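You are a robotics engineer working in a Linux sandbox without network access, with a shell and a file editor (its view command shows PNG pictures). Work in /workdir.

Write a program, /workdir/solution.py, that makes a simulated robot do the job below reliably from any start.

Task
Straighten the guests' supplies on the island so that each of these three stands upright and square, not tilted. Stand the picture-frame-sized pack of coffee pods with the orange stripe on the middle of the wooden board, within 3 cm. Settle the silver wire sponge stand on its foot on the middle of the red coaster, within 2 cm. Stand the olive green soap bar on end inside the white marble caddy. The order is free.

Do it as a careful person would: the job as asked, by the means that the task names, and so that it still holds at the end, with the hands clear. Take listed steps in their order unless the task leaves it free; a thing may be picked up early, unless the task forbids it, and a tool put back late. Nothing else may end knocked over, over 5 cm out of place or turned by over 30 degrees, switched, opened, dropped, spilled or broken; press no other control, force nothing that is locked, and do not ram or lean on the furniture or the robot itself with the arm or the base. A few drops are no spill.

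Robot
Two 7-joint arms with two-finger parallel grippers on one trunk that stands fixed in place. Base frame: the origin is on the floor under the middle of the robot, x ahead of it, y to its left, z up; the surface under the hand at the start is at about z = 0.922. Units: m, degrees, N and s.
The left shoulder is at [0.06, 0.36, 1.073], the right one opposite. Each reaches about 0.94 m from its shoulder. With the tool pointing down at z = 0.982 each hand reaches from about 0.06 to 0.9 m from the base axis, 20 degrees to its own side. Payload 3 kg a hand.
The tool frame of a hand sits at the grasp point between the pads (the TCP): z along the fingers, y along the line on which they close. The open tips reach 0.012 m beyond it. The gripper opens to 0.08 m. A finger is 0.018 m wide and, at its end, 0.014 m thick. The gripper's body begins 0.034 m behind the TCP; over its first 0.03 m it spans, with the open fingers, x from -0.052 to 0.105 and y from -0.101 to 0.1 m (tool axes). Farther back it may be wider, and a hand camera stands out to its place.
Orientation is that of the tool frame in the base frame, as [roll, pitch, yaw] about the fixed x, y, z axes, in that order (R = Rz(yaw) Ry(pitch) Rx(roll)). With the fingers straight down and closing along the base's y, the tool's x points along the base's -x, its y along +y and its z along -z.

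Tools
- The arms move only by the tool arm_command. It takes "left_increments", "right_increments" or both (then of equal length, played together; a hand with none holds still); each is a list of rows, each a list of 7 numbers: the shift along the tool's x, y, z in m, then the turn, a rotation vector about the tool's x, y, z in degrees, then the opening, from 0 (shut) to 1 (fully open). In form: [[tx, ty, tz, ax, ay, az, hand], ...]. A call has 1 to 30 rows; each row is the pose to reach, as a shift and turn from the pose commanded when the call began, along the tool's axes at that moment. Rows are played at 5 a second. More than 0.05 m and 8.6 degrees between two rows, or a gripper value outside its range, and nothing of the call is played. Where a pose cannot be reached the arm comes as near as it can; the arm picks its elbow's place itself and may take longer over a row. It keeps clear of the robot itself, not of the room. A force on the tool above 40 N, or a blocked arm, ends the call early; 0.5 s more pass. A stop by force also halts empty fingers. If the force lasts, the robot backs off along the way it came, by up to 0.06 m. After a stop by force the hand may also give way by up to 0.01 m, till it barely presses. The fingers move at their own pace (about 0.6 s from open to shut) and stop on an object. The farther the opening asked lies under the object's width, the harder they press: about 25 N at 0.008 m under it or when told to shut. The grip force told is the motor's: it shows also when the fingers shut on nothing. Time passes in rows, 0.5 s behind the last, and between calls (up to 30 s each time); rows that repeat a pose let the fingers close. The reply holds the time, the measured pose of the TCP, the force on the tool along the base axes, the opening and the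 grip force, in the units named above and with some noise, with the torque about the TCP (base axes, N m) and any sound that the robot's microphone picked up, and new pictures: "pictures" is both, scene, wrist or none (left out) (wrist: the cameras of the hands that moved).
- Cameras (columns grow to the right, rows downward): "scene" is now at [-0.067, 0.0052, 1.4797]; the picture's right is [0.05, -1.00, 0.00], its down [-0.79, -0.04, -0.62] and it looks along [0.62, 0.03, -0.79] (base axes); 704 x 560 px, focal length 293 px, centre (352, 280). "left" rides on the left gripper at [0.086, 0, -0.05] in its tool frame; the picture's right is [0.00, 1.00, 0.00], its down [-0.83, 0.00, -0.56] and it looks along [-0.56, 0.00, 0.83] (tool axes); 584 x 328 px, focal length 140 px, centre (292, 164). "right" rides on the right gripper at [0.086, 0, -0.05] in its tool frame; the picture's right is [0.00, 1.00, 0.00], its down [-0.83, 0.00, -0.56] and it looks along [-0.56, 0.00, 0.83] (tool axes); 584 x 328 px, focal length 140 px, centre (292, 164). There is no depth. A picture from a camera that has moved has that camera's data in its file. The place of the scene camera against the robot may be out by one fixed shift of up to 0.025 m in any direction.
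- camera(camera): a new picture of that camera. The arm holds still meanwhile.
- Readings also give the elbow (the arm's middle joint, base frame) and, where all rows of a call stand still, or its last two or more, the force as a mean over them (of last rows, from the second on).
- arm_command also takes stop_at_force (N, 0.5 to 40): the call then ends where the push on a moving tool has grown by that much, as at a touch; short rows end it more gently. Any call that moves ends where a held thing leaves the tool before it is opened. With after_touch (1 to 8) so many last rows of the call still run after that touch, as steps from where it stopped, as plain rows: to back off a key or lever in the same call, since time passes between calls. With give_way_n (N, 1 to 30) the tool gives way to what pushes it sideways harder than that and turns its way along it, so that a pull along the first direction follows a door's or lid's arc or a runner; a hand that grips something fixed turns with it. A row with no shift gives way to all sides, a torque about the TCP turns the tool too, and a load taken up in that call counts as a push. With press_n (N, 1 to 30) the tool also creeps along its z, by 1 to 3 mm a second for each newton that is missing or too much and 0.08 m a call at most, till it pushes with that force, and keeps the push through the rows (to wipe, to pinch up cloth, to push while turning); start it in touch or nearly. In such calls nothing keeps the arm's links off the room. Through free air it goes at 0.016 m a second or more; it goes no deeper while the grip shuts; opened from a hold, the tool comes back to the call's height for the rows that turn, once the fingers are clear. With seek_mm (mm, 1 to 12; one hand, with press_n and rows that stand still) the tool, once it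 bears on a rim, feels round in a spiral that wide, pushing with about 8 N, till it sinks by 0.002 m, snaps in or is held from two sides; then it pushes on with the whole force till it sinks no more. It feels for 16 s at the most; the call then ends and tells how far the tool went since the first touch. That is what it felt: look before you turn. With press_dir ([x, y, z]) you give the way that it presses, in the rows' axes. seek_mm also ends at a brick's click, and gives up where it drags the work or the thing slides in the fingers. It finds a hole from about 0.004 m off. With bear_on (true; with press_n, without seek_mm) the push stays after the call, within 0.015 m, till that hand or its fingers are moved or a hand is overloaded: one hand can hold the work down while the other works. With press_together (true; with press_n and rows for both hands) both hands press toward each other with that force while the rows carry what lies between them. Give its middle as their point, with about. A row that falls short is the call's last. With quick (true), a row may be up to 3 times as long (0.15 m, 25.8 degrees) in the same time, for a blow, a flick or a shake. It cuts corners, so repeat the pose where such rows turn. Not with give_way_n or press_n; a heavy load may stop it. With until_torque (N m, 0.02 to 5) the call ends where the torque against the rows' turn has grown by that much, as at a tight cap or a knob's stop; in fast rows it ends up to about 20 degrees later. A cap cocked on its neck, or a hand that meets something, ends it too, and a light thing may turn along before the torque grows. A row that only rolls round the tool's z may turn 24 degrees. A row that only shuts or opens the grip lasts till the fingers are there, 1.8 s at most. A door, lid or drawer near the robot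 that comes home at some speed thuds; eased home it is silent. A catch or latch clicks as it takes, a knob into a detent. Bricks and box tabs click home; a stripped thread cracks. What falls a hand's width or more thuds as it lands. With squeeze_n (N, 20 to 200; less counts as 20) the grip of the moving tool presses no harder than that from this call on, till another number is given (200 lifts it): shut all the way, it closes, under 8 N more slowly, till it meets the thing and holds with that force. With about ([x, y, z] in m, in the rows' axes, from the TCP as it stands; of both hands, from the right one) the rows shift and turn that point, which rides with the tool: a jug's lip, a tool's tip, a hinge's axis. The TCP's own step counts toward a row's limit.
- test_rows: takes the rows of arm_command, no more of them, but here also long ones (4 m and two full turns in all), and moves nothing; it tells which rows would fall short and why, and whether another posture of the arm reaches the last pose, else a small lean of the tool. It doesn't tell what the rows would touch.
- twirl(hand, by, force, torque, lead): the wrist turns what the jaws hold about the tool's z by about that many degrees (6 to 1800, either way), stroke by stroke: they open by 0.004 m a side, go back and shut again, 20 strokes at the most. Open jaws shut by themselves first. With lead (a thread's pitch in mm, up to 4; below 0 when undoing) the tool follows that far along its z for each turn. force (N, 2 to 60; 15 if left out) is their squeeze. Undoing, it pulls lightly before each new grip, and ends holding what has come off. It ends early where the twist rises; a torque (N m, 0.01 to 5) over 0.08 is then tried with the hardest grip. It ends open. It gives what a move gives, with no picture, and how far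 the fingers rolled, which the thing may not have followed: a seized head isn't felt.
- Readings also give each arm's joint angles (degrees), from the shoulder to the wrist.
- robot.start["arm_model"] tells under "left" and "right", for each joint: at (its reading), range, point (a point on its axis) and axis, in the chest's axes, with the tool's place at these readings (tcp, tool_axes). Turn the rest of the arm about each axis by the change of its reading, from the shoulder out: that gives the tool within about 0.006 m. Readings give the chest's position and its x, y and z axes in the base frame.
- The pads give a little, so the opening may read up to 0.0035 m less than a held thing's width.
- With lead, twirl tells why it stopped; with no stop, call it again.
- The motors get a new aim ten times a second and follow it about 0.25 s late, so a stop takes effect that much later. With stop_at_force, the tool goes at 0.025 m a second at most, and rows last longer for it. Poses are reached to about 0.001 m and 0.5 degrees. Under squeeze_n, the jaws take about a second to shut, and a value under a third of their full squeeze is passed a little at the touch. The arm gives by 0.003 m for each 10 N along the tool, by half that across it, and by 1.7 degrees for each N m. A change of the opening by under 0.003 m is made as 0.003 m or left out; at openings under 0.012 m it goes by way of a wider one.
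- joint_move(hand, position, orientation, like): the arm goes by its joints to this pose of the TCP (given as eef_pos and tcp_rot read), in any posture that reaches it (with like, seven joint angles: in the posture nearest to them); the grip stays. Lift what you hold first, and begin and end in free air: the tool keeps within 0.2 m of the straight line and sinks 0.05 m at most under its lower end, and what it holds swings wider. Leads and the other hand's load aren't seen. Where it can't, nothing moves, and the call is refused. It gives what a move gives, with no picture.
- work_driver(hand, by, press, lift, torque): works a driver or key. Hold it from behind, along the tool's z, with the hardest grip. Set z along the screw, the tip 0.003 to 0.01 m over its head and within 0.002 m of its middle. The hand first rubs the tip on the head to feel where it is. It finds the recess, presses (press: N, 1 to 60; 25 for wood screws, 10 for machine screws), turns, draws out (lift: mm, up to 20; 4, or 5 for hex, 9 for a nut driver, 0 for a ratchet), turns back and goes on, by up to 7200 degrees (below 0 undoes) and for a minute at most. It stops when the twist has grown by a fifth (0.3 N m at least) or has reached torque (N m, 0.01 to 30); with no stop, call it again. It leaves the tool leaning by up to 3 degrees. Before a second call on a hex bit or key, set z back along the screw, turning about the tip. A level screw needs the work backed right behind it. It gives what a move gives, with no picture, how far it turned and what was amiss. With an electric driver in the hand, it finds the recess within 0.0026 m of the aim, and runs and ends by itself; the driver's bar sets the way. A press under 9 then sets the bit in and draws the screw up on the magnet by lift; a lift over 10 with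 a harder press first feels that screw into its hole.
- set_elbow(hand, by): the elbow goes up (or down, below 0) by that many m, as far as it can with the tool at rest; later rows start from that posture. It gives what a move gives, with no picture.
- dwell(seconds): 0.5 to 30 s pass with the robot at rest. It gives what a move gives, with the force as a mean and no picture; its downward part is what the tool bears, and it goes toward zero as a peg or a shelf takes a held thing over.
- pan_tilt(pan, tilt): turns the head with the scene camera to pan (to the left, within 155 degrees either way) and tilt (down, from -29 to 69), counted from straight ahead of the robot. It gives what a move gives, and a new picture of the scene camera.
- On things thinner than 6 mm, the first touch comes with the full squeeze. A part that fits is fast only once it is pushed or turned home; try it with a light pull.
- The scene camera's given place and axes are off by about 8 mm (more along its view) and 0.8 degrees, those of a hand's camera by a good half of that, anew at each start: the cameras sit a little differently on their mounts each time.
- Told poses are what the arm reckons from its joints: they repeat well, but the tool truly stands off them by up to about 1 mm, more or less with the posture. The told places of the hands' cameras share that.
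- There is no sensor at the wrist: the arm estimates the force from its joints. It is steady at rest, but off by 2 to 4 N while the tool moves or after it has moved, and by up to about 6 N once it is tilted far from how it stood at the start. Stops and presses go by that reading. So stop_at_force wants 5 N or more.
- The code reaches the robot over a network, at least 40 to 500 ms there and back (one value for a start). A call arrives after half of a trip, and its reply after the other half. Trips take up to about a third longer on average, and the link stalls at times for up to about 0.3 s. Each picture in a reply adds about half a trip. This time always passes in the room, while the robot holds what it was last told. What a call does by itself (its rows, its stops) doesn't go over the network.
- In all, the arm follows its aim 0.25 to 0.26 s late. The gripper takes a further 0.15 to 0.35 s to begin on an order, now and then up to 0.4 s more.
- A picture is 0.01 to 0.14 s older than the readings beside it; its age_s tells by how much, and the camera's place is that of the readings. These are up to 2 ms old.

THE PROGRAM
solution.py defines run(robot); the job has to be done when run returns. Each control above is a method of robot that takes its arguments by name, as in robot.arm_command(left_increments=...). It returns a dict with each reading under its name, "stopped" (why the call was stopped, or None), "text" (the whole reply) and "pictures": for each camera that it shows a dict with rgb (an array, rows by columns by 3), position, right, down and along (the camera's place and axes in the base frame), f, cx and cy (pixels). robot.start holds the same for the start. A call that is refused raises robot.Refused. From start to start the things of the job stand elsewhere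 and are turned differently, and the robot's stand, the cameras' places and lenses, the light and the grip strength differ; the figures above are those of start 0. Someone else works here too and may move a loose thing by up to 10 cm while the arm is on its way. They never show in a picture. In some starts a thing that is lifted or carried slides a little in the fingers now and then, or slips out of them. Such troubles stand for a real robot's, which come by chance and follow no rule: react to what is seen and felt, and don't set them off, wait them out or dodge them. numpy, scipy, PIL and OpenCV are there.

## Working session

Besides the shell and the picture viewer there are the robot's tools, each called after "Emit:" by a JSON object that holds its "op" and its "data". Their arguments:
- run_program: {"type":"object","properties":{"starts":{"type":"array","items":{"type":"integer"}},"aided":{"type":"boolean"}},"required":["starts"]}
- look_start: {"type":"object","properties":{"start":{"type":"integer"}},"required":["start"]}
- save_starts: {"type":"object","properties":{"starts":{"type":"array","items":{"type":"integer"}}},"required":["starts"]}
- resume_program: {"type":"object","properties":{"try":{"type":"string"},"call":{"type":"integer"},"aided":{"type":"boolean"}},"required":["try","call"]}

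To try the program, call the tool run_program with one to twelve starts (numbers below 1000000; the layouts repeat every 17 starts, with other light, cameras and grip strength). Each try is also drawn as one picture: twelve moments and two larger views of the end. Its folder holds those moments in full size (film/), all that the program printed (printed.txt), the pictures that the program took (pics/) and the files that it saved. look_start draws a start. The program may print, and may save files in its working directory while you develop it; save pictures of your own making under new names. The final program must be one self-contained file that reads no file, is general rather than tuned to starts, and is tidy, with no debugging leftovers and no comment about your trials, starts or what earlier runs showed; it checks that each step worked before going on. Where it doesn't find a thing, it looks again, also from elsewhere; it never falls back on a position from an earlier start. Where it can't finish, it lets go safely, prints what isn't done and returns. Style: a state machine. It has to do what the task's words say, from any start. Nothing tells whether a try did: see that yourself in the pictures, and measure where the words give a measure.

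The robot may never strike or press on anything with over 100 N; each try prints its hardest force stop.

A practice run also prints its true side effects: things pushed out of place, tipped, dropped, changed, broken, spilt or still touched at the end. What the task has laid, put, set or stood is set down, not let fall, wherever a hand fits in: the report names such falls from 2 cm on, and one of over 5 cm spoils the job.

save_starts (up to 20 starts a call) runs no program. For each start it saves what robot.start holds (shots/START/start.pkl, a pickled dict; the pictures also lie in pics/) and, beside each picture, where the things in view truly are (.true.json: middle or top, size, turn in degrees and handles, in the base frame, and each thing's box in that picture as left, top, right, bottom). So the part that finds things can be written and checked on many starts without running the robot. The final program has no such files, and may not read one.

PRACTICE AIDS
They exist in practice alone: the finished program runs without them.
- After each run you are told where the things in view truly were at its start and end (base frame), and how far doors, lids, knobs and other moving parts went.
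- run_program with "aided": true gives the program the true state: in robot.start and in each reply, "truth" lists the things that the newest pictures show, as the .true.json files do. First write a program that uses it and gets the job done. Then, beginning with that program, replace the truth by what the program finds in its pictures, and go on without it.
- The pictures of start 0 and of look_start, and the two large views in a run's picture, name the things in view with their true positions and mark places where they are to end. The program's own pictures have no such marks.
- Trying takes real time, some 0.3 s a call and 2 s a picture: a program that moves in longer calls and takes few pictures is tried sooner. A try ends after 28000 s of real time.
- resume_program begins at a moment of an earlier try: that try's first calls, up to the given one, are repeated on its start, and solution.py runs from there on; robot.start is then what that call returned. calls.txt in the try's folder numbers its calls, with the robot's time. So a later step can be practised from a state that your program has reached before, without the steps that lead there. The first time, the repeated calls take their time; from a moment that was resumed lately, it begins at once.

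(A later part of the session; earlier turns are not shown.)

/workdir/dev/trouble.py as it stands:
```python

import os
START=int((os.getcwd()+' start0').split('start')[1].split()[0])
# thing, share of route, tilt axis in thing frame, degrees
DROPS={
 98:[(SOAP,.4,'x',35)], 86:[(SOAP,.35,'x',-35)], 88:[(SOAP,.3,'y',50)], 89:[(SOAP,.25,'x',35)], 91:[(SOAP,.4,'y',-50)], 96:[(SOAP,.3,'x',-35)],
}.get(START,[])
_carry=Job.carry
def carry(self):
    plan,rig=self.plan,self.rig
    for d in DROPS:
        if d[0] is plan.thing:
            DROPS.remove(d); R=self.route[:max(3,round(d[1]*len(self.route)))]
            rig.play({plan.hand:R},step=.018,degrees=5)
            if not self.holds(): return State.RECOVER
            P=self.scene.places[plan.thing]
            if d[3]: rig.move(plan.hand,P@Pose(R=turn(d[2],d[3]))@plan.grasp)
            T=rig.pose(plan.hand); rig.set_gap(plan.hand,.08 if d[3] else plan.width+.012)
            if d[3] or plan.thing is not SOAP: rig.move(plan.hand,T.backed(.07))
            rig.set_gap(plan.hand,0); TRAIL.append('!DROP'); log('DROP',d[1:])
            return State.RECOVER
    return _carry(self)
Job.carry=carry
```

```bash
cd /workdir && cat src/e_rig.py src/f_plan.py
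```

```text
# ------------------------------------------------------------------------------ the robot

def gripper_balls(gap):
    """The gripper and wrist as balls (x, y, z, radius) in the tool frame."""
    half = gap / MM / 2
    finger = [(x, half + 7, z, 6.5) for x in (-4, 4) for z in (6, -3)]
    finger += [(0, half + 13, -14, 9), (0, half + 17, -28, 11), (0, 90, -48, 12)]
    balls = [(x, side * y, z, radius) for x, y, z, radius in finger for side in (-1, 1)]
    balls += [(0, y, z, 21) for y in range(-80, 81, 20) for z in (-57, -88)]
    balls += [(x, y, -44, 10) for x in (-18, 18) for y in (-14, 0, 14)]
    balls += [(-37, 0, -64, 19), (90, 0, -64, 20), (65, 0, -78, 10), (45, 0, -86, 10),
              (0, -60, -132, 30), (0, 0, -140, 47), (0, 0, -180, 47)]
    return np.array(balls) * MM


class Arm:
    """Kinematics of one arm, for arrays of postures or poses."""

    LINK_RADIUS = 0.062

    def __init__(self, model, chest):
        self.at = np.array(model["at"])
        self.limits = np.array(model["range"])
        self.points = chest(model["point"])
        self.axes = unit(np.array(model["axis"]) @ chest.R.T)
        self.tool = chest @ Pose(model["tcp"], np.array(model["tool_axes"]).T)
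        self.sense = np.sign(self.axes[0, 2])

    def forward(self, angles):
        """Tool poses, and the points and axes of the joints."""
        link, points, axes = Pose(), [], []
        for point, axis, change in zip(self.points, self.axes, np.radians(angles - self.at).T):
            R = from_rotvec(np.multiply.outer(change, axis))
            link = link @ Pose(point - R @ point, R)
            points.append(link(point))
            axes.append(link.R @ axis)
        return link @ self.tool, np.stack(points, -2), np.stack(axes, -2)

    def bearing(self, poses):
        reach = poses(-0.2 * UP) - self.points[0]
        return np.degrees(np.arctan2(reach[..., 1], reach[..., 0]))

    def solve(self, poses):
        """Elbow-up joint angles for the poses, and how many degrees each stays off the limits."""
        angles = np.tile([0.0, -10, 0, 115, 0, 80, 0], (len(poses), 1))
        bearing, middle = self.bearing(poses), self.limits[6].mean()
        angles[:, 0] = self.sense * bearing
        angles[:, 6] = self.sense * (bearing - (poses @ Pose(R=FINGERS_DOWN)).yaw)
        ease = np.array([1, 1, 0.15, 1, 1, 1, 1])
        for _ in range(16):
            tool, points, axes = self.forward(angles)
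            twist = Rotation.from_matrix(poses.R @ tool.R.swapaxes(1, 2)).as_rotvec()
            error = np.hstack([poses.p - tool.p, 0.3 * twist])
            J = np.dstack([np.cross(axes, tool.p[:, None] - points), 0.3 * axes]) * ease[:, None]
            step = J @ np.linalg.solve(J.swapaxes(1, 2) @ J + 4e-4 * np.eye(6), error[..., None])
            angles += np.clip(np.degrees(step[..., 0]) * ease, -20, 20)
            angles[:, 3] = np.maximum(angles[:, 3], 30)
        angles[:, 6] = middle + wrap(angles[:, 6] - middle)
        room = np.minimum(angles - self.limits[:, 0], self.limits[:, 1] - angles)
        room[:, 3] = np.minimum(2 * room[:, 3], angles[:, 3] - 42)   # a stretched elbow hangs low
        room[:, 6] -= 5
        return angles, np.where(norm(error) < 0.002, room.min(1), -90.0)

    def links(self, angles):
        """Middles of balls that cover the arm from the shoulder to the wrist."""
        tool, points, axes = self.forward(angles)
        shoulder, _, upper, elbow, wrist = np.moveaxis(points, -2, 0)[:5]
        forearm, across = self.sense * axes[..., 4, :], self.sense * axes[..., 5, :]
        balls = [shoulder + part * (upper - shoulder) for part in (0, 0.3, 0.6, 0.9)]
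        balls += [elbow + aside * axes[..., 3, :] for aside in (-0.06, 0, 0.06)]
        balls += [wrist - back * forearm + aside * across for back, aside in
                  ((0.35, 0), (0.28, 0), (0.21, 0.01), (0.14, 0.05), (0.07, 0.075), (0, 0.07), (0, 0))]
        return np.stack(balls + [tool(-back * UP) for back in (0.18, 0.24)], -2)

    def headings(self, poses):
        """The poses' headings, counted on through the range of the last joint."""
        rough = self.bearing(poses) - self.sense * self.solve(poses)[0][:, 6]
        return rough + wrap((poses @ Pose(R=FINGERS_DOWN)).yaw - rough)

    def sweep(self, start, end, parts):
        """Tool axes on the way between two poses, going the way round that the wrist allows."""
        first, last = self.headings(Pose.join([start, end]))
        if start.angle_to(end) < 30:
            last = first + wrap(last - first)
        leans = [Rotation.from_matrix(turn("z", -heading) @ pose.R @ FINGERS_DOWN).as_rotvec()
                 @ turn("z", heading).T for heading, pose in ((first, start), (last, end))]
        lean = from_rotvec(leans[0] + np.multiply.outer(parts, leans[1] - leans[0]))
        return lean @ turn("z", (first + parts * (last - first))[:, None]) @ FINGERS_DOWN


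def paced(path, step, degrees, share=(0, 1)):
    """Rows along a share of a path, easing in and out, none longer than the given steps."""
    spans = np.maximum(norm(np.diff(path.p, axis=0)) / step, path[:-1].angle_to(path[1:]) / degrees)
    along = np.r_[0, np.cumsum(spans + 1e-6)]
    first, last = np.multiply(share, along[-1])
    count = int(np.ceil(last - first)) + 2
    speed = np.minimum(np.minimum(np.arange(count), np.arange(count)[::-1]) + 1, 3)
    index = np.interp(first + np.cumsum(speed) / speed.sum() * (last - first), along, np.arange(len(path)))
    low = np.minimum(index.astype(int), len(path) - 2)
    change, part = path[low].inverse() @ path[low + 1], (index - low)[:, None]
    return path[low] @ Pose(change.p * part,
                            from_rotvec(Rotation.from_matrix(change.R).as_rotvec() * part))


class Rig:
    """The robot's controls, in terms of poses in the base frame."""

    def __init__(self, robot):
        self.robot, self.reading = robot, robot.start
        chest = Pose(robot.start["chest position"], np.array(robot.start["chest axes"]).T)
        self.arms = {hand: Arm(robot.start["arm_model"][hand], chest) for hand in HANDS}
        self.asked_gap = {hand: self.gap(hand) for hand in HANDS}
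        self.mounts = {camera: Pose() for camera in CAMERAS}

    def pose(self, hand):
        return Pose(self.reading[f"{hand}_eef_pos"], turn("xyz", self.reading[f"{hand}_tcp_rot"]))

    def gap(self, hand):
        return self.reading[f"{hand}_opening"]

    def rows(self, hand, poses):
        steps = self.pose(hand).inverse() @ poses
        turns = Rotation.from_matrix(steps.R).as_rotvec(degrees=True)
        opening = np.full(len(poses), np.clip(self.asked_gap[hand] / FULL_GAP, 0, 1))
        return {f"{hand}_increments": np.column_stack([steps.p, turns, opening]).tolist()}

    def is_at(self, hand, pose):
        return norm(self.pose(hand).p - pose.p) < 0.008 and self.pose(hand).angle_to(pose) < 3

    def play(self, paths, step, degrees=7.0, **options):
        """Follow a path of close poses with one hand or with both; True if the hands arrived."""
        calls = max(len(paced(path, step, degrees)) for path in paths.values()) // 26 + 1
        for call in range(calls):
            legs = {hand: paced(path, step, degrees, (call / calls, (call + 1) / calls))
                    for hand, path in paths.items()}
            index, rows = np.arange(max(map(len, legs.values())) + 1), {}
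            for hand, leg in legs.items():
                rows |= self.rows(hand, leg[np.minimum(index, len(leg) - 1)])
            self.reading = self.robot.arm_command(**rows, **options)
            if self.reading["stopped"] or not all(self.is_at(hand, leg[-1]) for hand, leg in legs.items()):
                return False
        return True

    def line(self, hand, *targets):
        """Close poses on straight lines from where the hand is through the targets."""
        stops, parts = [self.pose(hand), *targets], np.linspace(0, 1, 13)
        return Pose.join(Pose(a.p + np.outer(parts, b.p - a.p), self.arms[hand].sweep(a, b, parts))
                         for a, b in zip(stops, stops[1:]))

    def move(self, hand, *targets, step=0.015, **options):
        return self.play({hand: self.line(hand, *targets)}, step, **options)

    def travel(self, **targets):
        """Take empty hands over the top of everything to their targets; True if they arrived."""
        for hand in targets:
            if self.pose(hand).p[2] < TRAVEL_Z - 0.01:
                self.move(hand, self.pose(hand).at_least(TRAVEL_Z), step=0.035)
            self.unwind(hand, beyond=90)
        if any(self.pose(hand).p[2] < TRAVEL_Z - 0.05 for hand in targets):
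            return False
        return self.play({hand: self.line(hand, target.at_least(TRAVEL_Z))
                          for hand, target in targets.items()}, 0.04)

    def unwind(self, hand, beyond):
        """Bring a raised arm back to its plain elbow-up posture, if a joint is off that by so many degrees."""
        pose = self.pose(hand).at_least(TRAVEL_Z + 0.05)
        poses = Pose.join([pose, *[tool_pose(*pose.p, heading) for heading in range(0, 360, 90)]])
        postures, room = self.arms[hand].solve(poses)
        k = np.minimum(room, 10).argmax()
        if abs(postures[k] - self.reading[f"{hand}_joint angles"]).max() < beyond:
            return
        self.move(hand, pose, step=0.035)
        if self.pose(hand).p[2] > TRAVEL_Z - 0.05:
            orientation = Rotation.from_matrix(poses.R[k]).as_euler("xyz", degrees=True)
            with contextlib.suppress(self.robot.Refused):
                self.reading = self.robot.joint_move(hand=hand, position=pose.p.tolist(),
                                                     orientation=orientation.tolist(), like=postures[k].tolist())

    def set_gap(self, hand, gap, **options):
        self.asked_gap[hand] = gap
        self.reading = self.robot.arm_command(**self.rows(hand, Pose.join([self.pose(hand)] * 3)), **options)

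    def body(self, camera):
        """Balls that cover what this camera may see of the robot."""
        balls = []
        for hand, arm in self.arms.items():
            links = arm.links(np.array(self.reading[f"{hand}_joint angles"]))
            gripper = gripper_balls(self.gap(hand))
            if hand == camera:
                links, gripper = links[:10], gripper[gripper[:, 2] > -0.04]
            balls += [(*arm.points[1], 0.1)] + [(*middle, arm.LINK_RADIUS) for middle in links]
            balls += list(np.column_stack([self.pose(hand)(gripper[:, :3]), gripper[:, 3] + 0.003]))
        return np.array(balls)

    def look(self, cameras=CAMERAS):
        return [View(camera, self.robot.camera(camera=camera)["pictures"][camera], self)
                for camera in cameras]


# ------------------------------------------------------------------------------ planning

CARRY_HEIGHT = 0.03              # of a carried thing over the bare top
CLUTTER_HEIGHT = 0.035           # of the towels and other low things on the top
CARRY_MARGIN = 0.018             # between the carried thing, or the gripper, and any other thing
FALLEN_TILT = 60
MOST_LEAN = 66                   # of the hand, from straight down
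STAND_OFF = 0.06                 # the hand comes in and goes out along its fingers for this far
LEANS = sorted([*range(-60, 61, 10), -90, 90, -125, 125], key=abs)      # of the hand against the thing


@dataclass
class Plan:
    thing: Thing
    hand: str
    grasp: Pose                  # the tool in the thing's frame
    width: float                 # of the thing between the pads
    start: Pose                  # of the thing
    goal: Pose
    final: bool                  # False for a stop on the bare top, to take a new grip
    cost: float
    gap: float                   # of the jaws on the way in
    roll: float                  # of the jaws on the way in; they turn the thing square as they shut


def open_gap(width):
    return min(width + 0.034, FULL_GAP)


def release_gap(width):
    return min(width + 0.009, FULL_GAP)


def clearance(points, radii, places):
    """Least distance from each set of balls to the things at their places, up to 0.1 m."""
    distance = np.full(points.shape[:-1], 0.1 + np.max(radii))
    for thing, place in places.items():
        local = (points - place.p) @ place.R
        near = (abs(local - thing.middle) < thing.corners.max(0) - thing.middle + distance[..., None]).all(-1)
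        distance[near] = np.minimum(distance[near], box_distance(local[near], thing.boxes))
    return (distance - radii).min(-1)


def posture_cost(arm, tools, gap, others, least_free):
    """How awkward each tool pose is; infinite if it is out of reach or hits something."""
    cost = np.full(len(tools), np.inf)
    balls = gripper_balls(gap)
    middles = tools(balls[:, :3])
    lowest = (middles[..., 2] - balls[:, 3]).min(-1)
    off_trunk = np.min([(norm((middles - arm.points[0] * (1, side, 1))[..., :2]) - balls[:, 3]).min(-1) - keep
                        for side, keep in ((1, 0.1), (-1, 0.16))], 0)        # its own shoulder and the other
    index = np.flatnonzero((tools.tilt > 180 - MOST_LEAN) & (lowest > TABLE_Z + 0.001) & (off_trunk > 0))
    way_in = (tools, tools.backed(STAND_OFF / 2), tools.backed(STAND_OFF), tools.backed(STAND_OFF).raised(0.05))
    free = np.min([clearance(poses[index](balls[:, :3]), balls[:, 3], others) for poses in way_in], 0)
    index, free = index[free > least_free], free[free > least_free]
    if len(index):
        angles, room = arm.solve(tools[index])
        room = np.minimum(room, arm.solve(tools[index].backed(STAND_OFF).at_least(TRAVEL_Z))[1] + 5)
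        links = arm.links(angles)[:, 4:]
        arm_free = np.minimum(clearance(links, 0, others), links[..., 2].min(-1) - TABLE_Z) - arm.LINK_RADIUS
        cost[index] = np.where((room > 4) & (arm_free > 0.01),
                               6 * ramp(free, 0.025, 0) ** 2 + 3 * ramp(room, 35, 0) ** 2
                               + 3 * ramp(arm_free, 0.035, 0) + (180 - tools[index].tilt) / 40, np.inf)
    return cost + 3 * ramp(off_trunk, 0.1, 0) ** 2


def grasps(thing):
    """For each hold of the thing: its width, its cost, and the tool poses that leave the thing untouched."""
    for point, heading, width, cost in thing.holds:
        angles = grid([heading, heading + 180], LEANS)
        poses = Pose(np.array(point) * MM, turn("ZY", angles) @ FINGERS_DOWN)
        balls = gripper_balls(open_gap(width * MM))
        if poses := poses[clearance(poses(balls[:, :3]), balls[:, 3], {thing: Pose()}) > 0.002]:
            yield width * MM, cost, poses


class Planner:
    """Chooses hand, grip, goal and route for a thing."""

    def __init__(self, rig, scene):
        self.rig, self.scene = rig, scene
        self.failures = []                           # hands and tool poses that did not work out

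    def others(self, *things):
        return {other: place for other, place in (self.scene.places | self.scene.lost).items()
                if other not in things and place is not None}

    def final_goals(self, thing):
        """The poses in which the thing stands square at its spot."""
        support, spot = TASKS[thing]
        quarters = turn("z", np.arange(0, 360, 90)[:, None])
        goals = self.scene.places[support] @ Pose(spot, quarters) @ Pose(-np.array(thing.base))
        if thing is SOAP:
            return goals[1::2]                       # beside the stoppers it fits only crosswise
        if thing is PACK:
            return goals[goals.R[:, 0, 1] > 0.3]     # its front stays toward the robot
        return goals

    def stopovers(self, thing, axes):
        """Poses with the given axes on free spots of the top nearby."""
        middle, offsets = self.scene.middle(thing), (thing.corners - thing.middle) @ axes[0].T
        spots = around(middle, 0.3, 0.05)
        free = np.minimum(self.scene.room(spots), clearance(spots[:, None], 0, self.others(thing)))
        spots = spots[free > min(norm(offsets[:, :2]).max() + 0.02, 0.095)]
        spots = spots[np.argsort(1.2 * norm((spots - middle)[:, :2]) + norm(spots - MIDDLE_OF_WORK))[:8]]
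        return Pose.join([Pose(spots[:, None] - axes @ thing.middle, axes).raised(-offsets[:, 2].min())])

    def handiest(self, thing, goals):
        """Of some lying poses, those from which the thing is easiest to stand up."""
        cost = np.full(len(goals), np.inf)
        for hand, (width, extra, poses) in itertools.product(HANDS, grasps(thing)):
            a, b = grid(np.flatnonzero(poses.tilt > 180 - MOST_LEAN), np.arange(len(goals))).T
            np.minimum.at(cost, b, extra + self.awkwardness(hand, goals[b] @ poses[a], open_gap(width), thing))
        return goals[cost < cost.min(initial=np.inf) + 3]

    def stages(self, thing, held, secure):
        """Starts and goals for the next move, from the most useful to the least, and the cost of each detour."""
        place, all_round = self.scene.places[thing], turn("z", np.arange(0, 360, 30)[:, None])
        if secure and TASKS[thing][0] in self.scene.places:
            yield place, self.final_goals(thing), 0
        standing = self.stopovers(thing, all_round @ turn("z", place.yaw))
        yield place, standing, 30
        if place.tilt > FALLEN_TILT:
            rest = max(thing.rests(), key=lambda rest: rest[2] @ place.R[2])
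            lying = self.stopovers(thing, all_round @ rest)
            elsewhere = (norm(lying.p - place.p) > 0.04) | (lying.angle_to(place) > 40)
            yield place, self.handiest(thing, lying if held else lying[elsewhere]), 40
        if thing is SOAP and not held:
            yield place @ SOAP_TURNED_OVER, standing, 100

    def awkwardness(self, hand, tools, gap, thing, least_free=0.001):
        cost = posture_cost(self.rig.arms[hand], tools, gap, self.others(thing), least_free)
        failed = sum((norm(tools.p - pose.p) < 0.02) & (tools.angle_to(pose) < 25)
                     for its_hand, pose in self.failures if its_hand == hand)
        return np.where(failed < 3, cost + 4 * failed, np.inf)

    def ways_in(self, hand, thing, tools, width):
        """For each tool pose: the cost, gap and roll of the best way to get the jaws there."""
        wide, narrow = open_gap(width), release_gap(width + 0.002)
        ways = np.array([(0, wide, 0, MM), (4, narrow, 0, MM), (4, wide, 20, MM), (4, wide, -20, MM),
                         (12, narrow, 0, -5 * MM)])          # the last may brush a neighbour
        ways = ways[(ways[:, 2] == 0) | (width < 0.04)]      # rolled jaws would wedge a wide thing by its edges
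        costs = np.array([extra + self.awkwardness(hand, tools @ Pose(R=turn("x", roll)), gap, thing, free)
                          for extra, gap, roll, free in ways])
        return np.column_stack([costs.min(0), ways[costs.argmin(0), 1:3]])

    def options(self, thing, start, goals, final, held):
        """The best plan for each hand and hold."""
        free = clearance(goals(thing.skin), 0, self.others(thing, TASKS[thing][0]))
        goal_cost = np.where(free > 0.004, 4 * ramp(free, 0.04, 0) ** 2, np.inf)
        goal_cost += goals.angle_to(start) / 200 + (30 if held else 3) * norm(goals.p - start.p) * (not final)
        choices = ([(held.hand, (held.width, 0, Pose.join([held.grasp])))] if held
                   else itertools.product(HANDS, grasps(thing)))
        for hand, (width, extra, poses) in choices:
            ways = np.zeros((1, 3)) if held else self.ways_in(hand, thing, start @ poses, width)
            a, b = grid(np.flatnonzero(np.isfinite(ways[:, 0])), np.flatnonzero(np.isfinite(goal_cost))).T
            cost = self.awkwardness(hand, goals[b] @ poses[a], release_gap(width), thing)
            cost += extra + ways[a, 0] + goal_cost[b]
            if np.isfinite(cost).any():
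                k = cost.argmin()
                yield Plan(thing, hand, poses[a[k]], width, start, goals[b[k]], final, cost[k], *ways[a[k], 1:])

    def plan(self, thing, held=None, secure=True):
        """The least awkward way to take the thing to its spot or, failing that, to a free one; or None."""
        for start, goals, detour in self.stages(thing, held, secure):
            for plan in sorted(self.options(thing, start, goals, not detour, held), key=lambda plan: plan.cost):
                if (route := self.route(plan)) is not None:
                    lift = route.p[:, 2].max() - (plan.goal @ plan.grasp).p[2]
                    return replace(plan, cost=plan.cost + 60 * lift + detour)
        return None

    def route(self, plan):
        """Tool poses that take the thing over its goal, round other things rather than over them."""
        thing, arm, others = plan.thing, self.rig.arms[plan.hand], self.others(plan.thing)
        tool, parts = plan.start @ plan.grasp, np.linspace(0, 1, 33)
        ends = np.array([plan.start(thing.middle), plan.goal(thing.middle)]) * (1, 1, 0)
        legs = [0 * X]
        if norm(ends[1] - ends[0]) > 0.08:
            legs += list(0.13 * turn("z", plan.goal.yaw + np.arange(0, 360, 60)[:, None]) @ X)
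        routes = []
        for span in ((0, 0.8), (0.3, 0.6)):
            axes = arm.sweep(tool, plan.goal @ plan.grasp, ramp(parts, *span)) @ plan.grasp.R.T
            for first, last in itertools.product(legs, legs):
                middles = divide([ends[0], ends[0] + first, ends[1] + last, ends[1]], len(parts) - 1)
                for _ in range(3):
                    middles[1:-1] = (middles[:-2] + middles[1:-1] + middles[2:]) / 3
                routes.append(self.lifted(plan, Pose(middles - axes @ thing.middle, axes), others))
        for _, path in sorted(routes, key=lambda route: route[0])[:30]:
            angles, room = arm.solve(path)
            if room.min() > 0 and clearance(arm.links(angles), arm.LINK_RADIUS, others).min() > 0.005:
                return Pose.join([tool, path])
        return None

    def lifted(self, plan, track, others):
        """The cost of carrying the thing along a track, and the tool's path just high enough for it."""
        thing, balls = plan.thing, gripper_balls(plan.width)
        track = track.raised(TABLE_Z - track(thing.corners)[..., 2].min(-1))
        steps = norm(np.diff(track.p[:, :2], axis=0)) + track[:-1].angle_to(track[1:]) / 1000
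        along = np.r_[0, np.cumsum(steps)]
        margin = np.minimum(CARRY_MARGIN, 0.005 + 0.15 * np.minimum(along, along[-1] - along))
        sagging = track.raised(-np.maximum(thing.sag - margin, 0.003))
        points = np.hstack([sagging(thing.skin), track(plan.grasp(balls[:, :3]))])
        radii = np.r_[np.zeros(len(thing.skin)), balls[:, 3]]
        room = self.scene.room(track(thing.corners)).min(-1)
        height = np.where(room > 0, max(CARRY_HEIGHT, thing.sag), CLUTTER_HEIGHT + CARRY_MARGIN)
        blocked = np.arange(len(track))
        while len(blocked):
            lack = margin[blocked] - clearance(points[blocked] + height[blocked, None, None] * UP, radii, others)
            blocked = blocked[lack > 0]
            height[blocked] += lack[lack > 0] + 0.004
        height = (height - 1.5 * np.maximum(abs(along[:, None] - along) - 0.015, 0)).max(1)
        cost = steps @ (1 + 20 * height + 4 * ramp(room, 0.08, 0))[1:] + 15 * height.max()
        return cost, track.raised(height) @ plan.grasp
```

```bash
cd /workdir && cat src/a_head.py src/b_things.py; sh dev/build.sh dev/trace.py dev/trouble.py
```

```text
"""Stand the pod pack on the board, the sponge stand on the coaster and the soap in the caddy.

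Things are found by fitting outline models of them to the pictures of all three cameras.
A state machine (class Job) moves one thing at a time, looks again before each grip and each
set-down, and stands up whatever has fallen over.  Lengths are in metres and angles in degrees;
the shapes of the things and of the gripper are written in millimetres.
"""

import contextlib
import itertools
from collections import Counter
from dataclasses import dataclass, field, replace
from enum import Enum, auto
from functools import cached_property

import cv2
import numpy as np
from scipy import ndimage, optimize
from scipy.spatial import ConvexHull
from scipy.spatial.transform import Rotation

MM = 0.001
TABLE_Z = 0.922
TRAVEL_Z = TABLE_Z + 0.27        # an empty hand passes over everything at this height
MIDDLE_OF_WORK = (0.45, 0.08, TABLE_Z)
FULL_GAP = 0.08
EMPTY_GAP = 0.001                # jaws shut farther than this hold nothing
HANDS = ("left", "right")
CAMERAS = (*HANDS, "scene")
X, Y, UP = np.eye(3)
FINGERS_DOWN = np.diag([-1.0, 1.0, -1.0])


# ------------------------------------------------------------------------------ geometry

def turn(axes, degrees):
    return Rotation.from_euler(axes, degrees, degrees=True).as_matrix()


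def from_rotvec(radians):
    return Rotation.from_rotvec(radians).as_matrix()


def wrap(degrees, period=360.0):
    return (degrees + period / 2) % period - period / 2


def norm(vectors):
    return np.linalg.norm(vectors, axis=-1)


def unit(vectors):
    return vectors / (norm(vectors)[..., None] + 1e-12)


def ramp(values, zero, one):
    return np.clip((values - zero) / (one - zero), 0, 1)


def grid(*axes):
    """All combinations of the given values, one to a row."""
    return np.stack(np.meshgrid(*axes, indexing="ij"), -1).reshape(-1, len(axes))


def divide(path, count):
    """Points that cut a line of straight pieces into so many equal parts."""
    path = np.array(path, float)
    along = np.r_[0, np.cumsum(norm(np.diff(path, axis=0)))]
    return np.column_stack([np.interp(np.linspace(0, along[-1], count + 1), along, column) for column in path.T])


class Pose:
    """A rigid frame with origin p and axes R (as columns), or an array of such frames."""

    def __init__(self, p=(0, 0, 0), R=np.eye(3)):
        p, R = np.asarray(p, float), np.asarray(R, float)
        shape = np.broadcast_shapes(p.shape[:-1], R.shape[:-2])
        self.p = np.broadcast_to(p, (*shape, 3)).copy()
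        self.R = np.broadcast_to(R, (*shape, 3, 3)).copy()

    @staticmethod
    def join(poses):
        poses = list(poses)
        return Pose(np.concatenate([pose.p.reshape(-1, 3) for pose in poses]),
                    np.concatenate([pose.R.reshape(-1, 3, 3) for pose in poses]))

    def __len__(self):
        return len(self.p)

    def __getitem__(self, index):
        return Pose(self.p[index], self.R[index])

    def __matmul__(self, other):
        return Pose(self.p + (self.R @ other.p[..., None])[..., 0], self.R @ other.R)

    def __call__(self, points):
        """Points given in this frame (or in each of these frames), in the parent frame."""
        points = np.asarray(points)
        origin = self.p if points.ndim == 1 else self.p[..., None, :]
        return points @ self.R.swapaxes(-1, -2) + origin

    def inverse(self):
        return Pose(R=self.R.swapaxes(-1, -2)) @ Pose(-self.p)

    def raised(self, by):
        return Pose(self.p + np.multiply.outer(by, UP), self.R)

    def backed(self, by):
        return self @ Pose(-by * UP)

    def at_least(self, z):
        return self.raised(np.maximum(z - self.p[..., 2], 0))

    def angle_to(self, other):
        return np.degrees(np.arccos(np.clip(((self.R * other.R).sum((-1, -2)) - 1) / 2, -1, 1)))

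    @property
    def yaw(self):
        R = self.R
        return np.degrees(np.arctan2(R[..., 1, 0] - R[..., 0, 1], R[..., 0, 0] + R[..., 1, 1]))

    @property
    def tilt(self):
        return np.degrees(np.arccos(np.clip(self.R[..., 2, 2], -1, 1)))


def tool_pose(x, y, z, heading, pitch=0.0):
    """Fingers down, with the hand camera looking toward the heading."""
    return Pose([x, y, z], turn("z", heading) @ turn("y", pitch) @ FINGERS_DOWN)


def looking_at(point, x, y, z=TRAVEL_Z + 0.02):
    """The tool at the given place, with the point in clear sight of its camera."""
    way = point - (x, y, z)
    slope = np.degrees(np.arctan2(norm(way[:2]) + 0.086, 0.05 - way[2]))
    return tool_pose(x, y, z, np.degrees(np.arctan2(way[1], way[0])), np.clip(25 - slope, -35, 15))


def box_distance(points, boxes):
    """Signed distance from each point to the nearest of some boxes (low corner, high corner)."""
    nearest = np.inf
    for low, high in boxes:
        beyond = np.maximum(low - points, points - high)
        nearest = np.minimum(nearest, norm(np.maximum(beyond, 0)) + np.minimum(beyond.max(-1), 0))
    return nearest


# ------------------------------------------------------------------------------ the things
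#
# A thing's frame lies under its middle when it stands upright.  What it looks like is a table of
# marks, each a short piece of edge or a spot of colour: its point, its direction, two planes, its
# colour (-1 for an edge), its weight for an eye in front of just one plane and of both, and its
# toll.  Evidence under the toll counts against a pose; common colours have a high one.

COLOURS = {"red": 0.3, "orange": 0.3, "olive": 0.3, "dark": 0.6, "grey": 0.8, "wiry": 0.6, "wood": 0.9}
EDGE_TOLL = 0.18
ALL_ROUND = (0, 0, 0, 1)
MARK_STEP = 12.0
STOPPERS = ((-21, -17, 99), (-52, 14, 115))          # the tips of the two that stand in the caddy


def mark(point, direction=X, planes=(ALL_ROUND,) * 2, colour=None, weights=(0, 1)):
    index = list(COLOURS).index(colour) if colour else -1
    return [*point, *direction, *planes[0], *planes[1], index, *weights, COLOURS.get(colour, EDGE_TOLL)]


def mark_weights(marks, eyes):
    first, second = (np.float32(eyes) @ marks[:, k:k + 3].T + marks[:, k + 3] > 0 for k in (6, 10))
    return (first ^ second) * marks[:, 15] + (first & second) * marks[:, 16]


def wire(path, step=MARK_STEP, **look):
    """Marks along a line."""
    ends = divide(path, round(norm(np.diff(path, axis=0)).sum() / step))
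    return [mark((a + b) / 2, unit(b - a), **look) for a, b in zip(ends, ends[1:])]


def paint(triangle, plane, colour, step=MARK_STEP):
    """Spots of colour spread evenly over a triangle."""
    sides = triangle[1:] - triangle[0]
    count = round(norm(np.cross(*sides)) / (2 * step) ** 2)
    parts = np.outer(np.arange(count) + 0.4, (0.7549, 0.5698)) % 1
    parts = np.where(parts.sum(1, keepdims=True) > 1, 1 - parts, parts)
    return [mark(point, planes=(plane, plane), colour=colour) for point in triangle[0] + parts @ sides]


def solid(points, colour=None, stands_out=False, step=MARK_STEP):
    """Marks of a convex body; if it stands out, its colour is not expected just around it."""
    hull, marks = ConvexHull(points), []
    for face, (corners, plane) in enumerate(zip(hull.points[hull.simplices], hull.equations)):
        if colour:
            marks += paint(corners, plane, colour, step)
        for corner, neighbour in enumerate(hull.neighbors[face]):
            ends, beside = np.delete(corners, corner, 0), hull.equations[neighbour]
            flatness = plane[:3] @ beside[:3]
            if neighbour > face and flatness < 0.999:
                marks += wire(ends, step, planes=(plane, beside), weights=(1, 0.5 * (flatness < 0.5)))
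                if stands_out:
                    marks += wire(ends + 7 * unit(plane[:3] + beside[:3]), step, planes=(plane, beside),
                                  colour=colour, weights=(-0.5, 0))
    return marks


def block(x0, x1, y0, y1, z0, z1):
    return grid([x0, x1], [y0, y1], [z0, z1]).astype(float)


def ring(middle, radius, across=Y):
    angles = np.linspace(0, 2 * np.pi, 13)
    return middle + radius * (np.outer(np.cos(angles), X) + np.outer(np.sin(angles), across))


def slab(x, y, height, corner):
    return np.r_[block(-x, x, corner - y, y - corner, 0, height), block(corner - x, x - corner, -y, y, 0, height)]


def pack_marks():
    front, not_behind = ((0, -1, 0, 10),) * 2, ((0, -1, 0, 30),) * 2
    marks = solid(block(-69, 69, 23.5, 26, 0, 164))
    marks += wire([(-69, 23.5, 143.5), (69, 23.5, 143.5)], planes=front)
    for z, colour in ((157, "orange"), (149, "orange"), (127, "grey")):
        marks += wire([(-66, 23.5, z), (66, 23.5, z)], 6, planes=front, colour=colour)
    for x, z in grid([-28, 28], [35, 90]):
        marks += wire(ring((x, 0, z), 14, UP), 8, planes=not_behind, colour="dark")
    return marks


def stand_marks():
    wires = [[(x, 8.5, z), (x, 36.5, z)] for x in (-38, 34) for z in (53, 109)]
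    for y in (8.5, 36.5):
        wires += [[(x, y, 54), (x, y, 178)] for x in (-38, -2, 34)]
        wires += [[(-35, y, z), (31, y, z)] for z in (53, 80, 107, 133.5, 160, 183)]
    marks = solid(np.r_[ring((12.5, -12, 6), 18.5), ring((12.5, -12, 62), 18.5)], step=6)
    marks += solid(np.r_[ring((12.5, -12, 1), 26), ring((12.5, -12, 7), 22)], step=8)
    for path in wires:
        marks += wire(path) + wire(path, 24, colour="wiry")
    return marks


def soap_marks():
    points = np.r_[slab(30.5, 13.7, 82, 5) + 5 * UP, block(-25.5, 25.5, -8.7, 8.7, 0, 92)]
    return solid(points, "olive", stands_out=True, step=10)


def caddy_marks():
    across = np.linspace(-1, 1, 9)
    rim = np.array([*[(80 * x, -48, 58 + 22 * x * x) for x in across],
                    *[(-80 * x, 48, 126 - 15 * x * x) for x in across], (-80, -48, 80)])
    feet = np.array([(-80, -48, 0), (80, -48, 0), (80, 48, 0), (-80, 48, 0)], float)
    tops = feet + np.outer([80, 80, 111, 111], UP)
    walls = [(0, -1, 0, -48), (1, 0, 0, -80), (0, 1, 0, -48), (-1, 0, 0, -80)]
    marks = wire(rim, 18) + wire(rim * (74 / 80, 42 / 48, 1), 18)
    for x, y, top in STOPPERS:
        marks += wire([(x, y, top - 35), (x, y, top - 23)], 1, planes=((0, -0.7, 0.7, -70),) * 2,
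                      colour="dark", weights=(0, 2))
    for k, wall in enumerate(walls):
        lower = 20 * UP * (k == 0)
        marks += wire([feet[k], feet[k - 3]], planes=(wall, wall))
        marks += wire([feet[k], tops[k]], planes=(wall, walls[k - 1]), weights=(1, 0.5))
        marks += paint(np.array([feet[k], feet[k - 3], tops[k] - lower]), wall, "grey")
        marks += paint(np.array([tops[k - 3] - lower, tops[k] - lower, feet[k - 3]]), wall, "grey")
    return marks


def boxes_mm(*spans):
    return np.array([block(*span)[[0, -1]] for span in spans]) * MM


def filled(box, step, inset=0.0):
    halves = np.maximum((box[1] - box[0]) / 2 - inset, 0)
    return box.mean(0) + grid(*[np.linspace(-half, half, int(np.ceil(2 * half / step)) + 1) for half in halves])


@dataclass(eq=False)
class Thing:
    name: str
    marks: list
    boxes: np.ndarray            # cover it, for collision checks
    least_fit: float             # score for each view's worth of marks, to count as seen
    period: float = 360          # it looks the same when turned by this much
    opaque: slice = field(default_factory=lambda: slice(None))   # the boxes that hide what is behind
    holds: tuple = ()            # point, turn of the jaws from its y axis, width there, extra cost
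    squeeze: float = 40
    sag: float = 0               # room to leave under it on the way, lest it drag if it slides in the fingers
    base: tuple = (0, 0, 0)      # the point that goes on the middle of its spot

    def __post_init__(self):
        self.marks = np.random.default_rng(0).permutation(np.array(self.marks, np.float32))
        self.marks[:, [0, 1, 2, 9, 13]] *= MM
        self.marks[:, 15:17] /= mark_weights(self.marks, np.array([[0.15, -0.3, 0.35]])).clip(0).mean()
        self.corners = np.concatenate([grid(*box.T) for box in self.boxes])
        self.middle = (self.corners.min(0) + self.corners.max(0)) / 2
        self.skin = np.concatenate([filled(box, 0.03) for box in self.boxes])
        self.bulk = np.reshape([point for box in self.boxes[self.opaque]
                                for point in filled(box, 0.012, 0.006)], (-1, 3))

    def rests(self):
        """The ways in which it can lie or stand on a level top."""
        hull = ConvexHull(self.corners)
        normals, face = np.unique(hull.equations[:, :3].round(3), axis=0, return_inverse=True)
        a, b, c = hull.points[hull.simplices.T]
        areas = np.bincount(face, norm(np.cross(b - a, c - a)))
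        return [Rotation.align_vectors(-UP, normal)[0].as_matrix() for normal in normals[areas > areas.max() / 8]]

    def tipping_up(self, place):
        """The motion, step by step, that tips it upright about its lowest corner."""
        pivot = min(place(self.corners), key=lambda corner: corner[2])
        swing = Rotation.align_vectors(UP, place.R[:, 2])[0].as_rotvec()
        return Pose(pivot, from_rotvec(np.outer(np.linspace(0, 1, 13), swing))) @ Pose(-pivot)


PACK = Thing("pack of pods", pack_marks(), least_fit=0.12, squeeze=20, sag=0.038,
             boxes=boxes_mm((-69, 69, 23.5, 26, 0, 164), (-66, 66, -26, 24, 0, 125)),
             holds=(((0, 24.8, 142), 0, 2.5, 0),))
STAND = Thing("sponge stand", stand_marks(), least_fit=0.085, opaque=slice(1, 3),
              sag=0.044, base=(0.009, -0.008, 0),
              boxes=boxes_mm((-39.5, 35.5, 6.5, 38.5, 49, 185), (-6, 31, -30.5, 6.5, 0, 62),
                             (-13, 38, -23, -1, 0, 5), (2, 23, -38, 14, 0, 5)),
              holds=(((-2, 22.5, 157), 0, 32, 0), ((-2, 22.5, 163), 0, 32, 1.5),
                     ((31, 22.5, 160), 0, 32, 3), ((-35, 22.5, 160), 0, 32, 3),
                     ((-2, 31, 145), 90, 75, 8), ((-2, 36.5, 150), 90, 75, 12),
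                     ((12.5, -12, 38), 90, 38, 4), ((12.5, -7, 18), 90, 38, 6),
                     *[((12.5, -12, 30), heading, 38, 5) for heading in (30, 60, 120, 150)]))
SOAP = Thing("soap bar", soap_marks(), boxes_mm((-31, 31, -14, 14, 0, 92)), least_fit=0.15, period=180,
             holds=(((0, 0, 80), 0, 28, 1), ((12, 0, 68), 0, 28, 0), ((-12, 0, 68), 0, 28, 0),
                    ((18, 0, 80), 0, 28, 3), ((-18, 0, 80), 0, 28, 3),
                    ((0, 5, 62), 90, 62, 3), ((0, -5, 62), 90, 62, 3)))
SOAP_TURNED_OVER = Pose(2 * SOAP.middle, turn("x", 180))
BOARD = Thing("wooden board", solid(slab(170, 110, 22, 8)), boxes_mm((-170, 170, -110, 110, 0, 22)),
              least_fit=0.2, period=180, opaque=slice(0))
COASTER = Thing("coaster", solid(slab(34, 34, 5, 5), "red", stands_out=True, step=8),
                boxes_mm((-34, 34, -34, 34, 0, 5)), least_fit=0.12, period=90, opaque=slice(0))
CADDY = Thing("caddy", caddy_marks(), least_fit=0.14, opaque=slice(1, None), boxes=boxes_mm(
    (-80, 80, -48, 48, 0, 7), (-80, 80, 42, 48, 0, 125),
    (-50, 50, -48, -42, 0, 64), (-80, -50, -48, -42, 0, 78), (50, 80, -48, -42, 0, 78),
    *[(x, x + 6, y, y + 24, 0, 102 + y / 3) for x in (-80, 74) for y in range(-48, 48, 24)],
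    *[(x - r, x + r, y - r, y + r, 0, top - under) for x, y, top in STOPPERS for r, under in ((6, 0), (13, 20))]))
THINGS = (COASTER, SOAP, PACK, CADDY, BOARD, STAND)
TASKS = {PACK: (BOARD, (0, 0, 0.022)), SOAP: (CADDY, (0.028, 0, 0.007)), STAND: (COASTER, (0, 0, 0.005))}
1609 solution.py
```

Emit:
{"op": "run_program", "data": {"starts": [88,91,96], "aided": true}}

```text
start 88: the program ran to its end; ended at 462 s after 225 calls; force stops 0; side effects: none; picture: runs/022_start88/film.png
truly, at the start (base frame, m): pack of refillable pods middle [0.474, 0.159, 1.004], turned -90.0 degrees; serving board top [0.481, -0.258, 0.944], turned -175.0 degrees; wire sponge stand middle [0.27, 0.075, 1.014], turned 39.0 degrees; silicone coaster middle [0.28, 0.251, 0.924], turned 85.0 degrees; olive soap bar middle [0.581, 0.372, 0.968], turned 171.0 degrees; marble caddy well top [0.597, 0.091, 0.929], turned -90.0 degrees; marble caddy middle [0.597, 0.091, 0.985], turned -90.0 degrees; wooden board middle [0.481, -0.258, 0.933], turned -175.0 degrees; bottle stopper middle [0.58, 0.112, 0.975], turned -96.0 degrees; sprung end of the grey-tipped tension rod middle [0.3, 0.467, 0.93], slid to -0.0 (shut 0.0, open 0.05); bottle stopper middle [0.611, 0.143, 0.983], turned -96.0 degrees; hand towel middle [0.525, 0.598, 0.933], its own corners [[0.437, 0.46, 0.925], [0.444, 0.457, 0.93], [0.451, 0.459, 0.936], [0.438, 0.475, 0.941]], 26% lying open; hand towel middle [0.739, 0.399, 0.928], its own corners [[0.651, 0.117, 0.925], [0.654, 0.117, 0.931], [0.657, 0.674, 0.931], [0.655, 0.676, 0.925]], 53% lying open; grey-tipped tension rod middle [0.3, 0.655, 0.93], turned -90.0 degrees; sprung end of the white-tipped tension rod middle [0.542, -0.419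, 0.885], slid to -0.0 (shut 0.0, open 0.05)
truly, at the end (base frame, m): pack of refillable pods middle [0.479, -0.257, 1.026], turned -85.0 degrees; serving board top [0.481, -0.258, 0.944], turned -175.0 degrees; wire sponge stand middle [0.27, 0.259, 1.019], turned -6.0 degrees; silicone coaster middle [0.28, 0.251, 0.924], turned 85.0 degrees; olive soap bar middle [0.596, 0.061, 0.975], turned 180.0 degrees; wooden board middle [0.481, -0.258, 0.933], turned -175.0 degrees; sprung end of the grey-tipped tension rod middle [0.3, 0.467, 0.93], slid to -0.0 (shut 0.0, open 0.05); white-tipped tension rod middle [0.353, -0.419, 0.885], turned 0.0 degrees; hand towel middle [0.525, 0.598, 0.933], its own corners [[0.437, 0.46, 0.925], [0.444, 0.457, 0.93], [0.451, 0.459, 0.936], [0.438, 0.475, 0.941]], 26% lying open; sprung end of the white-tipped tension rod middle [0.542, -0.419, 0.885], slid to -0.0 (shut 0.0, open 0.05); bottle stopper middle [0.611, 0.143, 0.983], turned -96.0 degrees; grey-tipped tension rod middle [0.3, 0.655, 0.93], turned -90.0 degrees
truly, parts that move: sprung end of the grey-tipped tension rod slides from 0 (shut) to 50 (open) mm: -0 at the start, -0 to -0 on the way, -0 at the end; sprung end of the white-tipped tension rod slides from 0 (shut) to 50 (open) mm: -0 at the start, -0 to -0 on the way, -0 at the end; left island drawer slides from 0 (shut) to 300 (open) mm: 0 at the start, 0 to 0 on the way, 0 at the end; right island drawer slides from 0 (shut) to 300 (open) mm: 0 at the start, 0 to 0 on the way, 0 at the end
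 pa so!DROP?so90 so!app?so90 so!app?so90 so~- so sp

start 91: the program ran to its end; ended at 324 s after 144 calls; force stops 0; side effects: none; picture: runs/022_start91/film.png
truly, at the start (base frame, m): pack of refillable pods middle [0.48, 0.255, 1.004], turned -90.0 degrees; serving board top [0.484, -0.187, 0.944], turned -84.0 degrees; wire sponge stand middle [0.247, -0.15, 1.014], turned -175.0 degrees; silicone coaster middle [0.312, 0.076, 0.924], turned 103.0 degrees; olive soap bar middle [0.352, 0.326, 0.968], turned 101.0 degrees; marble caddy well top [0.597, 0.091, 0.929], turned -90.0 degrees; wooden board middle [0.484, -0.187, 0.933], turned -84.0 degrees; bottle stopper middle [0.611, 0.143, 0.983], turned -96.0 degrees; bottle stopper middle [0.58, 0.112, 0.975], turned -96.0 degrees; hand towel middle [0.739, 0.399, 0.928], its own corners [[0.651, 0.117, 0.925], [0.654, 0.117, 0.931], [0.657, 0.674, 0.931], [0.655, 0.676, 0.925]], 53% lying open; hand towel middle [0.525, 0.598, 0.933], its own corners [[0.437, 0.46, 0.925], [0.444, 0.457, 0.93], [0.451, 0.459, 0.936], [0.438, 0.475, 0.941]], 26% lying open; sprung end of the grey-tipped tension rod middle [0.3, 0.467, 0.93], slid to -0.0 (shut 0.0, open 0.05); marble caddy middle [0.597, 0.091, 0.985], turned -90.0 degrees; sprung end of the white-tipped tension rod middle [0.542, -0.419, 0.885], slid to -0.0 (shut 0.0, open 0.05); white-tipped tension rod middle [0.353, -0.419, 0.885], turned 0.0 degrees
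truly, at the end (base frame, m): pack of refillable pods middle [0.484, -0.187, 1.026], turned -84.0 degrees; serving board top [0.484, -0.187, 0.944], turned -84.0 degrees; wire sponge stand middle [0.323, 0.069, 1.019], turned -168.0 degrees; silicone coaster middle [0.312, 0.076, 0.924], turned 103.0 degrees; olive soap bar middle [0.587, 0.064, 0.975], turned -180.0 degrees; sprung end of the grey-tipped tension rod middle [0.3, 0.467, 0.93], slid to -0.0 (shut 0.0, open 0.05); wooden board middle [0.484, -0.187, 0.933], turned -84.0 degrees; white-tipped tension rod middle [0.353, -0.419, 0.885], turned 0.0 degrees; hand towel middle [0.525, 0.598, 0.933], its own corners [[0.437, 0.46, 0.925], [0.444, 0.457, 0.93], [0.451, 0.459, 0.936], [0.438, 0.475, 0.941]], 26% lying open; sprung end of the white-tipped tension rod middle [0.542, -0.419, 0.885], slid to -0.0 (shut 0.0, open 0.05); bottle stopper middle [0.611, 0.143, 0.983], turned -96.0 degrees; grey-tipped tension rod middle [0.3, 0.655, 0.93], turned -90.0 degrees
truly, parts that move: sprung end of the grey-tipped tension rod slides from 0 (shut) to 50 (open) mm: -0 at the start, -0 to -0 on the way, -0 at the end; sprung end of the white-tipped tension rod slides from 0 (shut) to 50 (open) mm: -0 at the start, -0 to -0 on the way, -0 at the end; right island drawer slides from 0 (shut) to 300 (open) mm: 0 at the start, 0 to 0 on the way, 0 at the end; left island drawer slides from 0 (shut) to 300 (open) mm: 0 at the start, 0 to 0 on the way, 0 at the end
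 pa so!DROP?so90 so sp

start 96: the program ran to its end; ended at 1116 s after 475 calls; force stops 0; side effects: sponge stand tipped; picture: runs/022_start96/film.png
truly, at the start (base frame, m): pack of refillable pods middle [0.206, 0.1, 1.004], turned -90.0 degrees; serving board top [0.479, -0.18, 0.944], turned 11.0 degrees; wire sponge stand middle [0.223, -0.114, 1.014], turned 70.0 degrees; silicone coaster middle [0.286, 0.304, 0.924], turned 117.0 degrees; olive soap bar middle [0.347, 0.059, 0.968], turned -31.0 degrees; marble caddy well top [0.597, 0.091, 0.929], turned -90.0 degrees; bottle stopper middle [0.611, 0.143, 0.983], turned -96.0 degrees; bottle stopper middle [0.58, 0.112, 0.975], turned -96.0 degrees; wooden board middle [0.479, -0.18, 0.933], turned 11.0 degrees; marble caddy middle [0.597, 0.091, 0.985], turned -90.0 degrees; sprung end of the grey-tipped tension rod middle [0.3, 0.467, 0.93], slid to -0.0 (shut 0.0, open 0.05); hand towel middle [0.739, 0.399, 0.928], its own corners [[0.651, 0.117, 0.925], [0.654, 0.117, 0.931], [0.657, 0.674, 0.931], [0.655, 0.676, 0.925]], 53% lying open; hand towel middle [0.525, 0.598, 0.933], its own corners [[0.437, 0.46, 0.925], [0.444, 0.457, 0.93], [0.451, 0.459, 0.936], [0.438, 0.475, 0.941]], 26% lying open
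truly, at the end (base frame, m): pack of refillable pods middle [0.479, -0.191, 1.026], turned -81.0 degrees; serving board top [0.479, -0.18, 0.944], turned 11.0 degrees; wire sponge stand middle [0.329, 0.118, 0.943], turned 89.0 degrees; silicone coaster middle [0.286, 0.304, 0.924], turned 117.0 degrees; olive soap bar middle [0.596, 0.065, 0.975], turned 0.0 degrees; sprung end of the grey-tipped tension rod middle [0.3, 0.467, 0.93], slid to -0.0 (shut 0.0, open 0.05); wooden board middle [0.479, -0.18, 0.933], turned 11.0 degrees; white-tipped tension rod middle [0.353, -0.419, 0.885], turned 0.0 degrees; hand towel middle [0.525, 0.598, 0.933], its own corners [[0.437, 0.46, 0.925], [0.444, 0.457, 0.93], [0.451, 0.459, 0.936], [0.438, 0.475, 0.941]], 26% lying open; sprung end of the white-tipped tension rod middle [0.542, -0.419, 0.885], slid to -0.0 (shut 0.0, open 0.05); bottle stopper middle [0.611, 0.143, 0.983], turned -96.0 degrees; grey-tipped tension rod middle [0.3, 0.655, 0.93], turned -90.0 degrees
truly, parts that move: sprung end of the grey-tipped tension rod slides from 0 (shut) to 50 (open) mm: -0 at the start, -0 to -0 on the way, -0 at the end; sprung end of the white-tipped tension rod slides from 0 (shut) to 50 (open) mm: -0 at the start, -0 to -0 on the way, -0 at the end; right island drawer slides from 0 (shut) to 300 (open) mm: 0 at the start, 0 to 0 on the way, 0 at the end
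Not done: the sponge stand does not stand at its place (coaster).
 so!DROP?so0 pa so!car?so0 so sp!car?sp97 sp~!car?sp97 sp~-!rel?sp97 sp~M sp~M sp~M?sp99 sp~M sp~!gra?sp96 spM sp!car?sp96 sp~-!aba?sp95 sp!car?sp90 spM?sp90 spM?sp96
```

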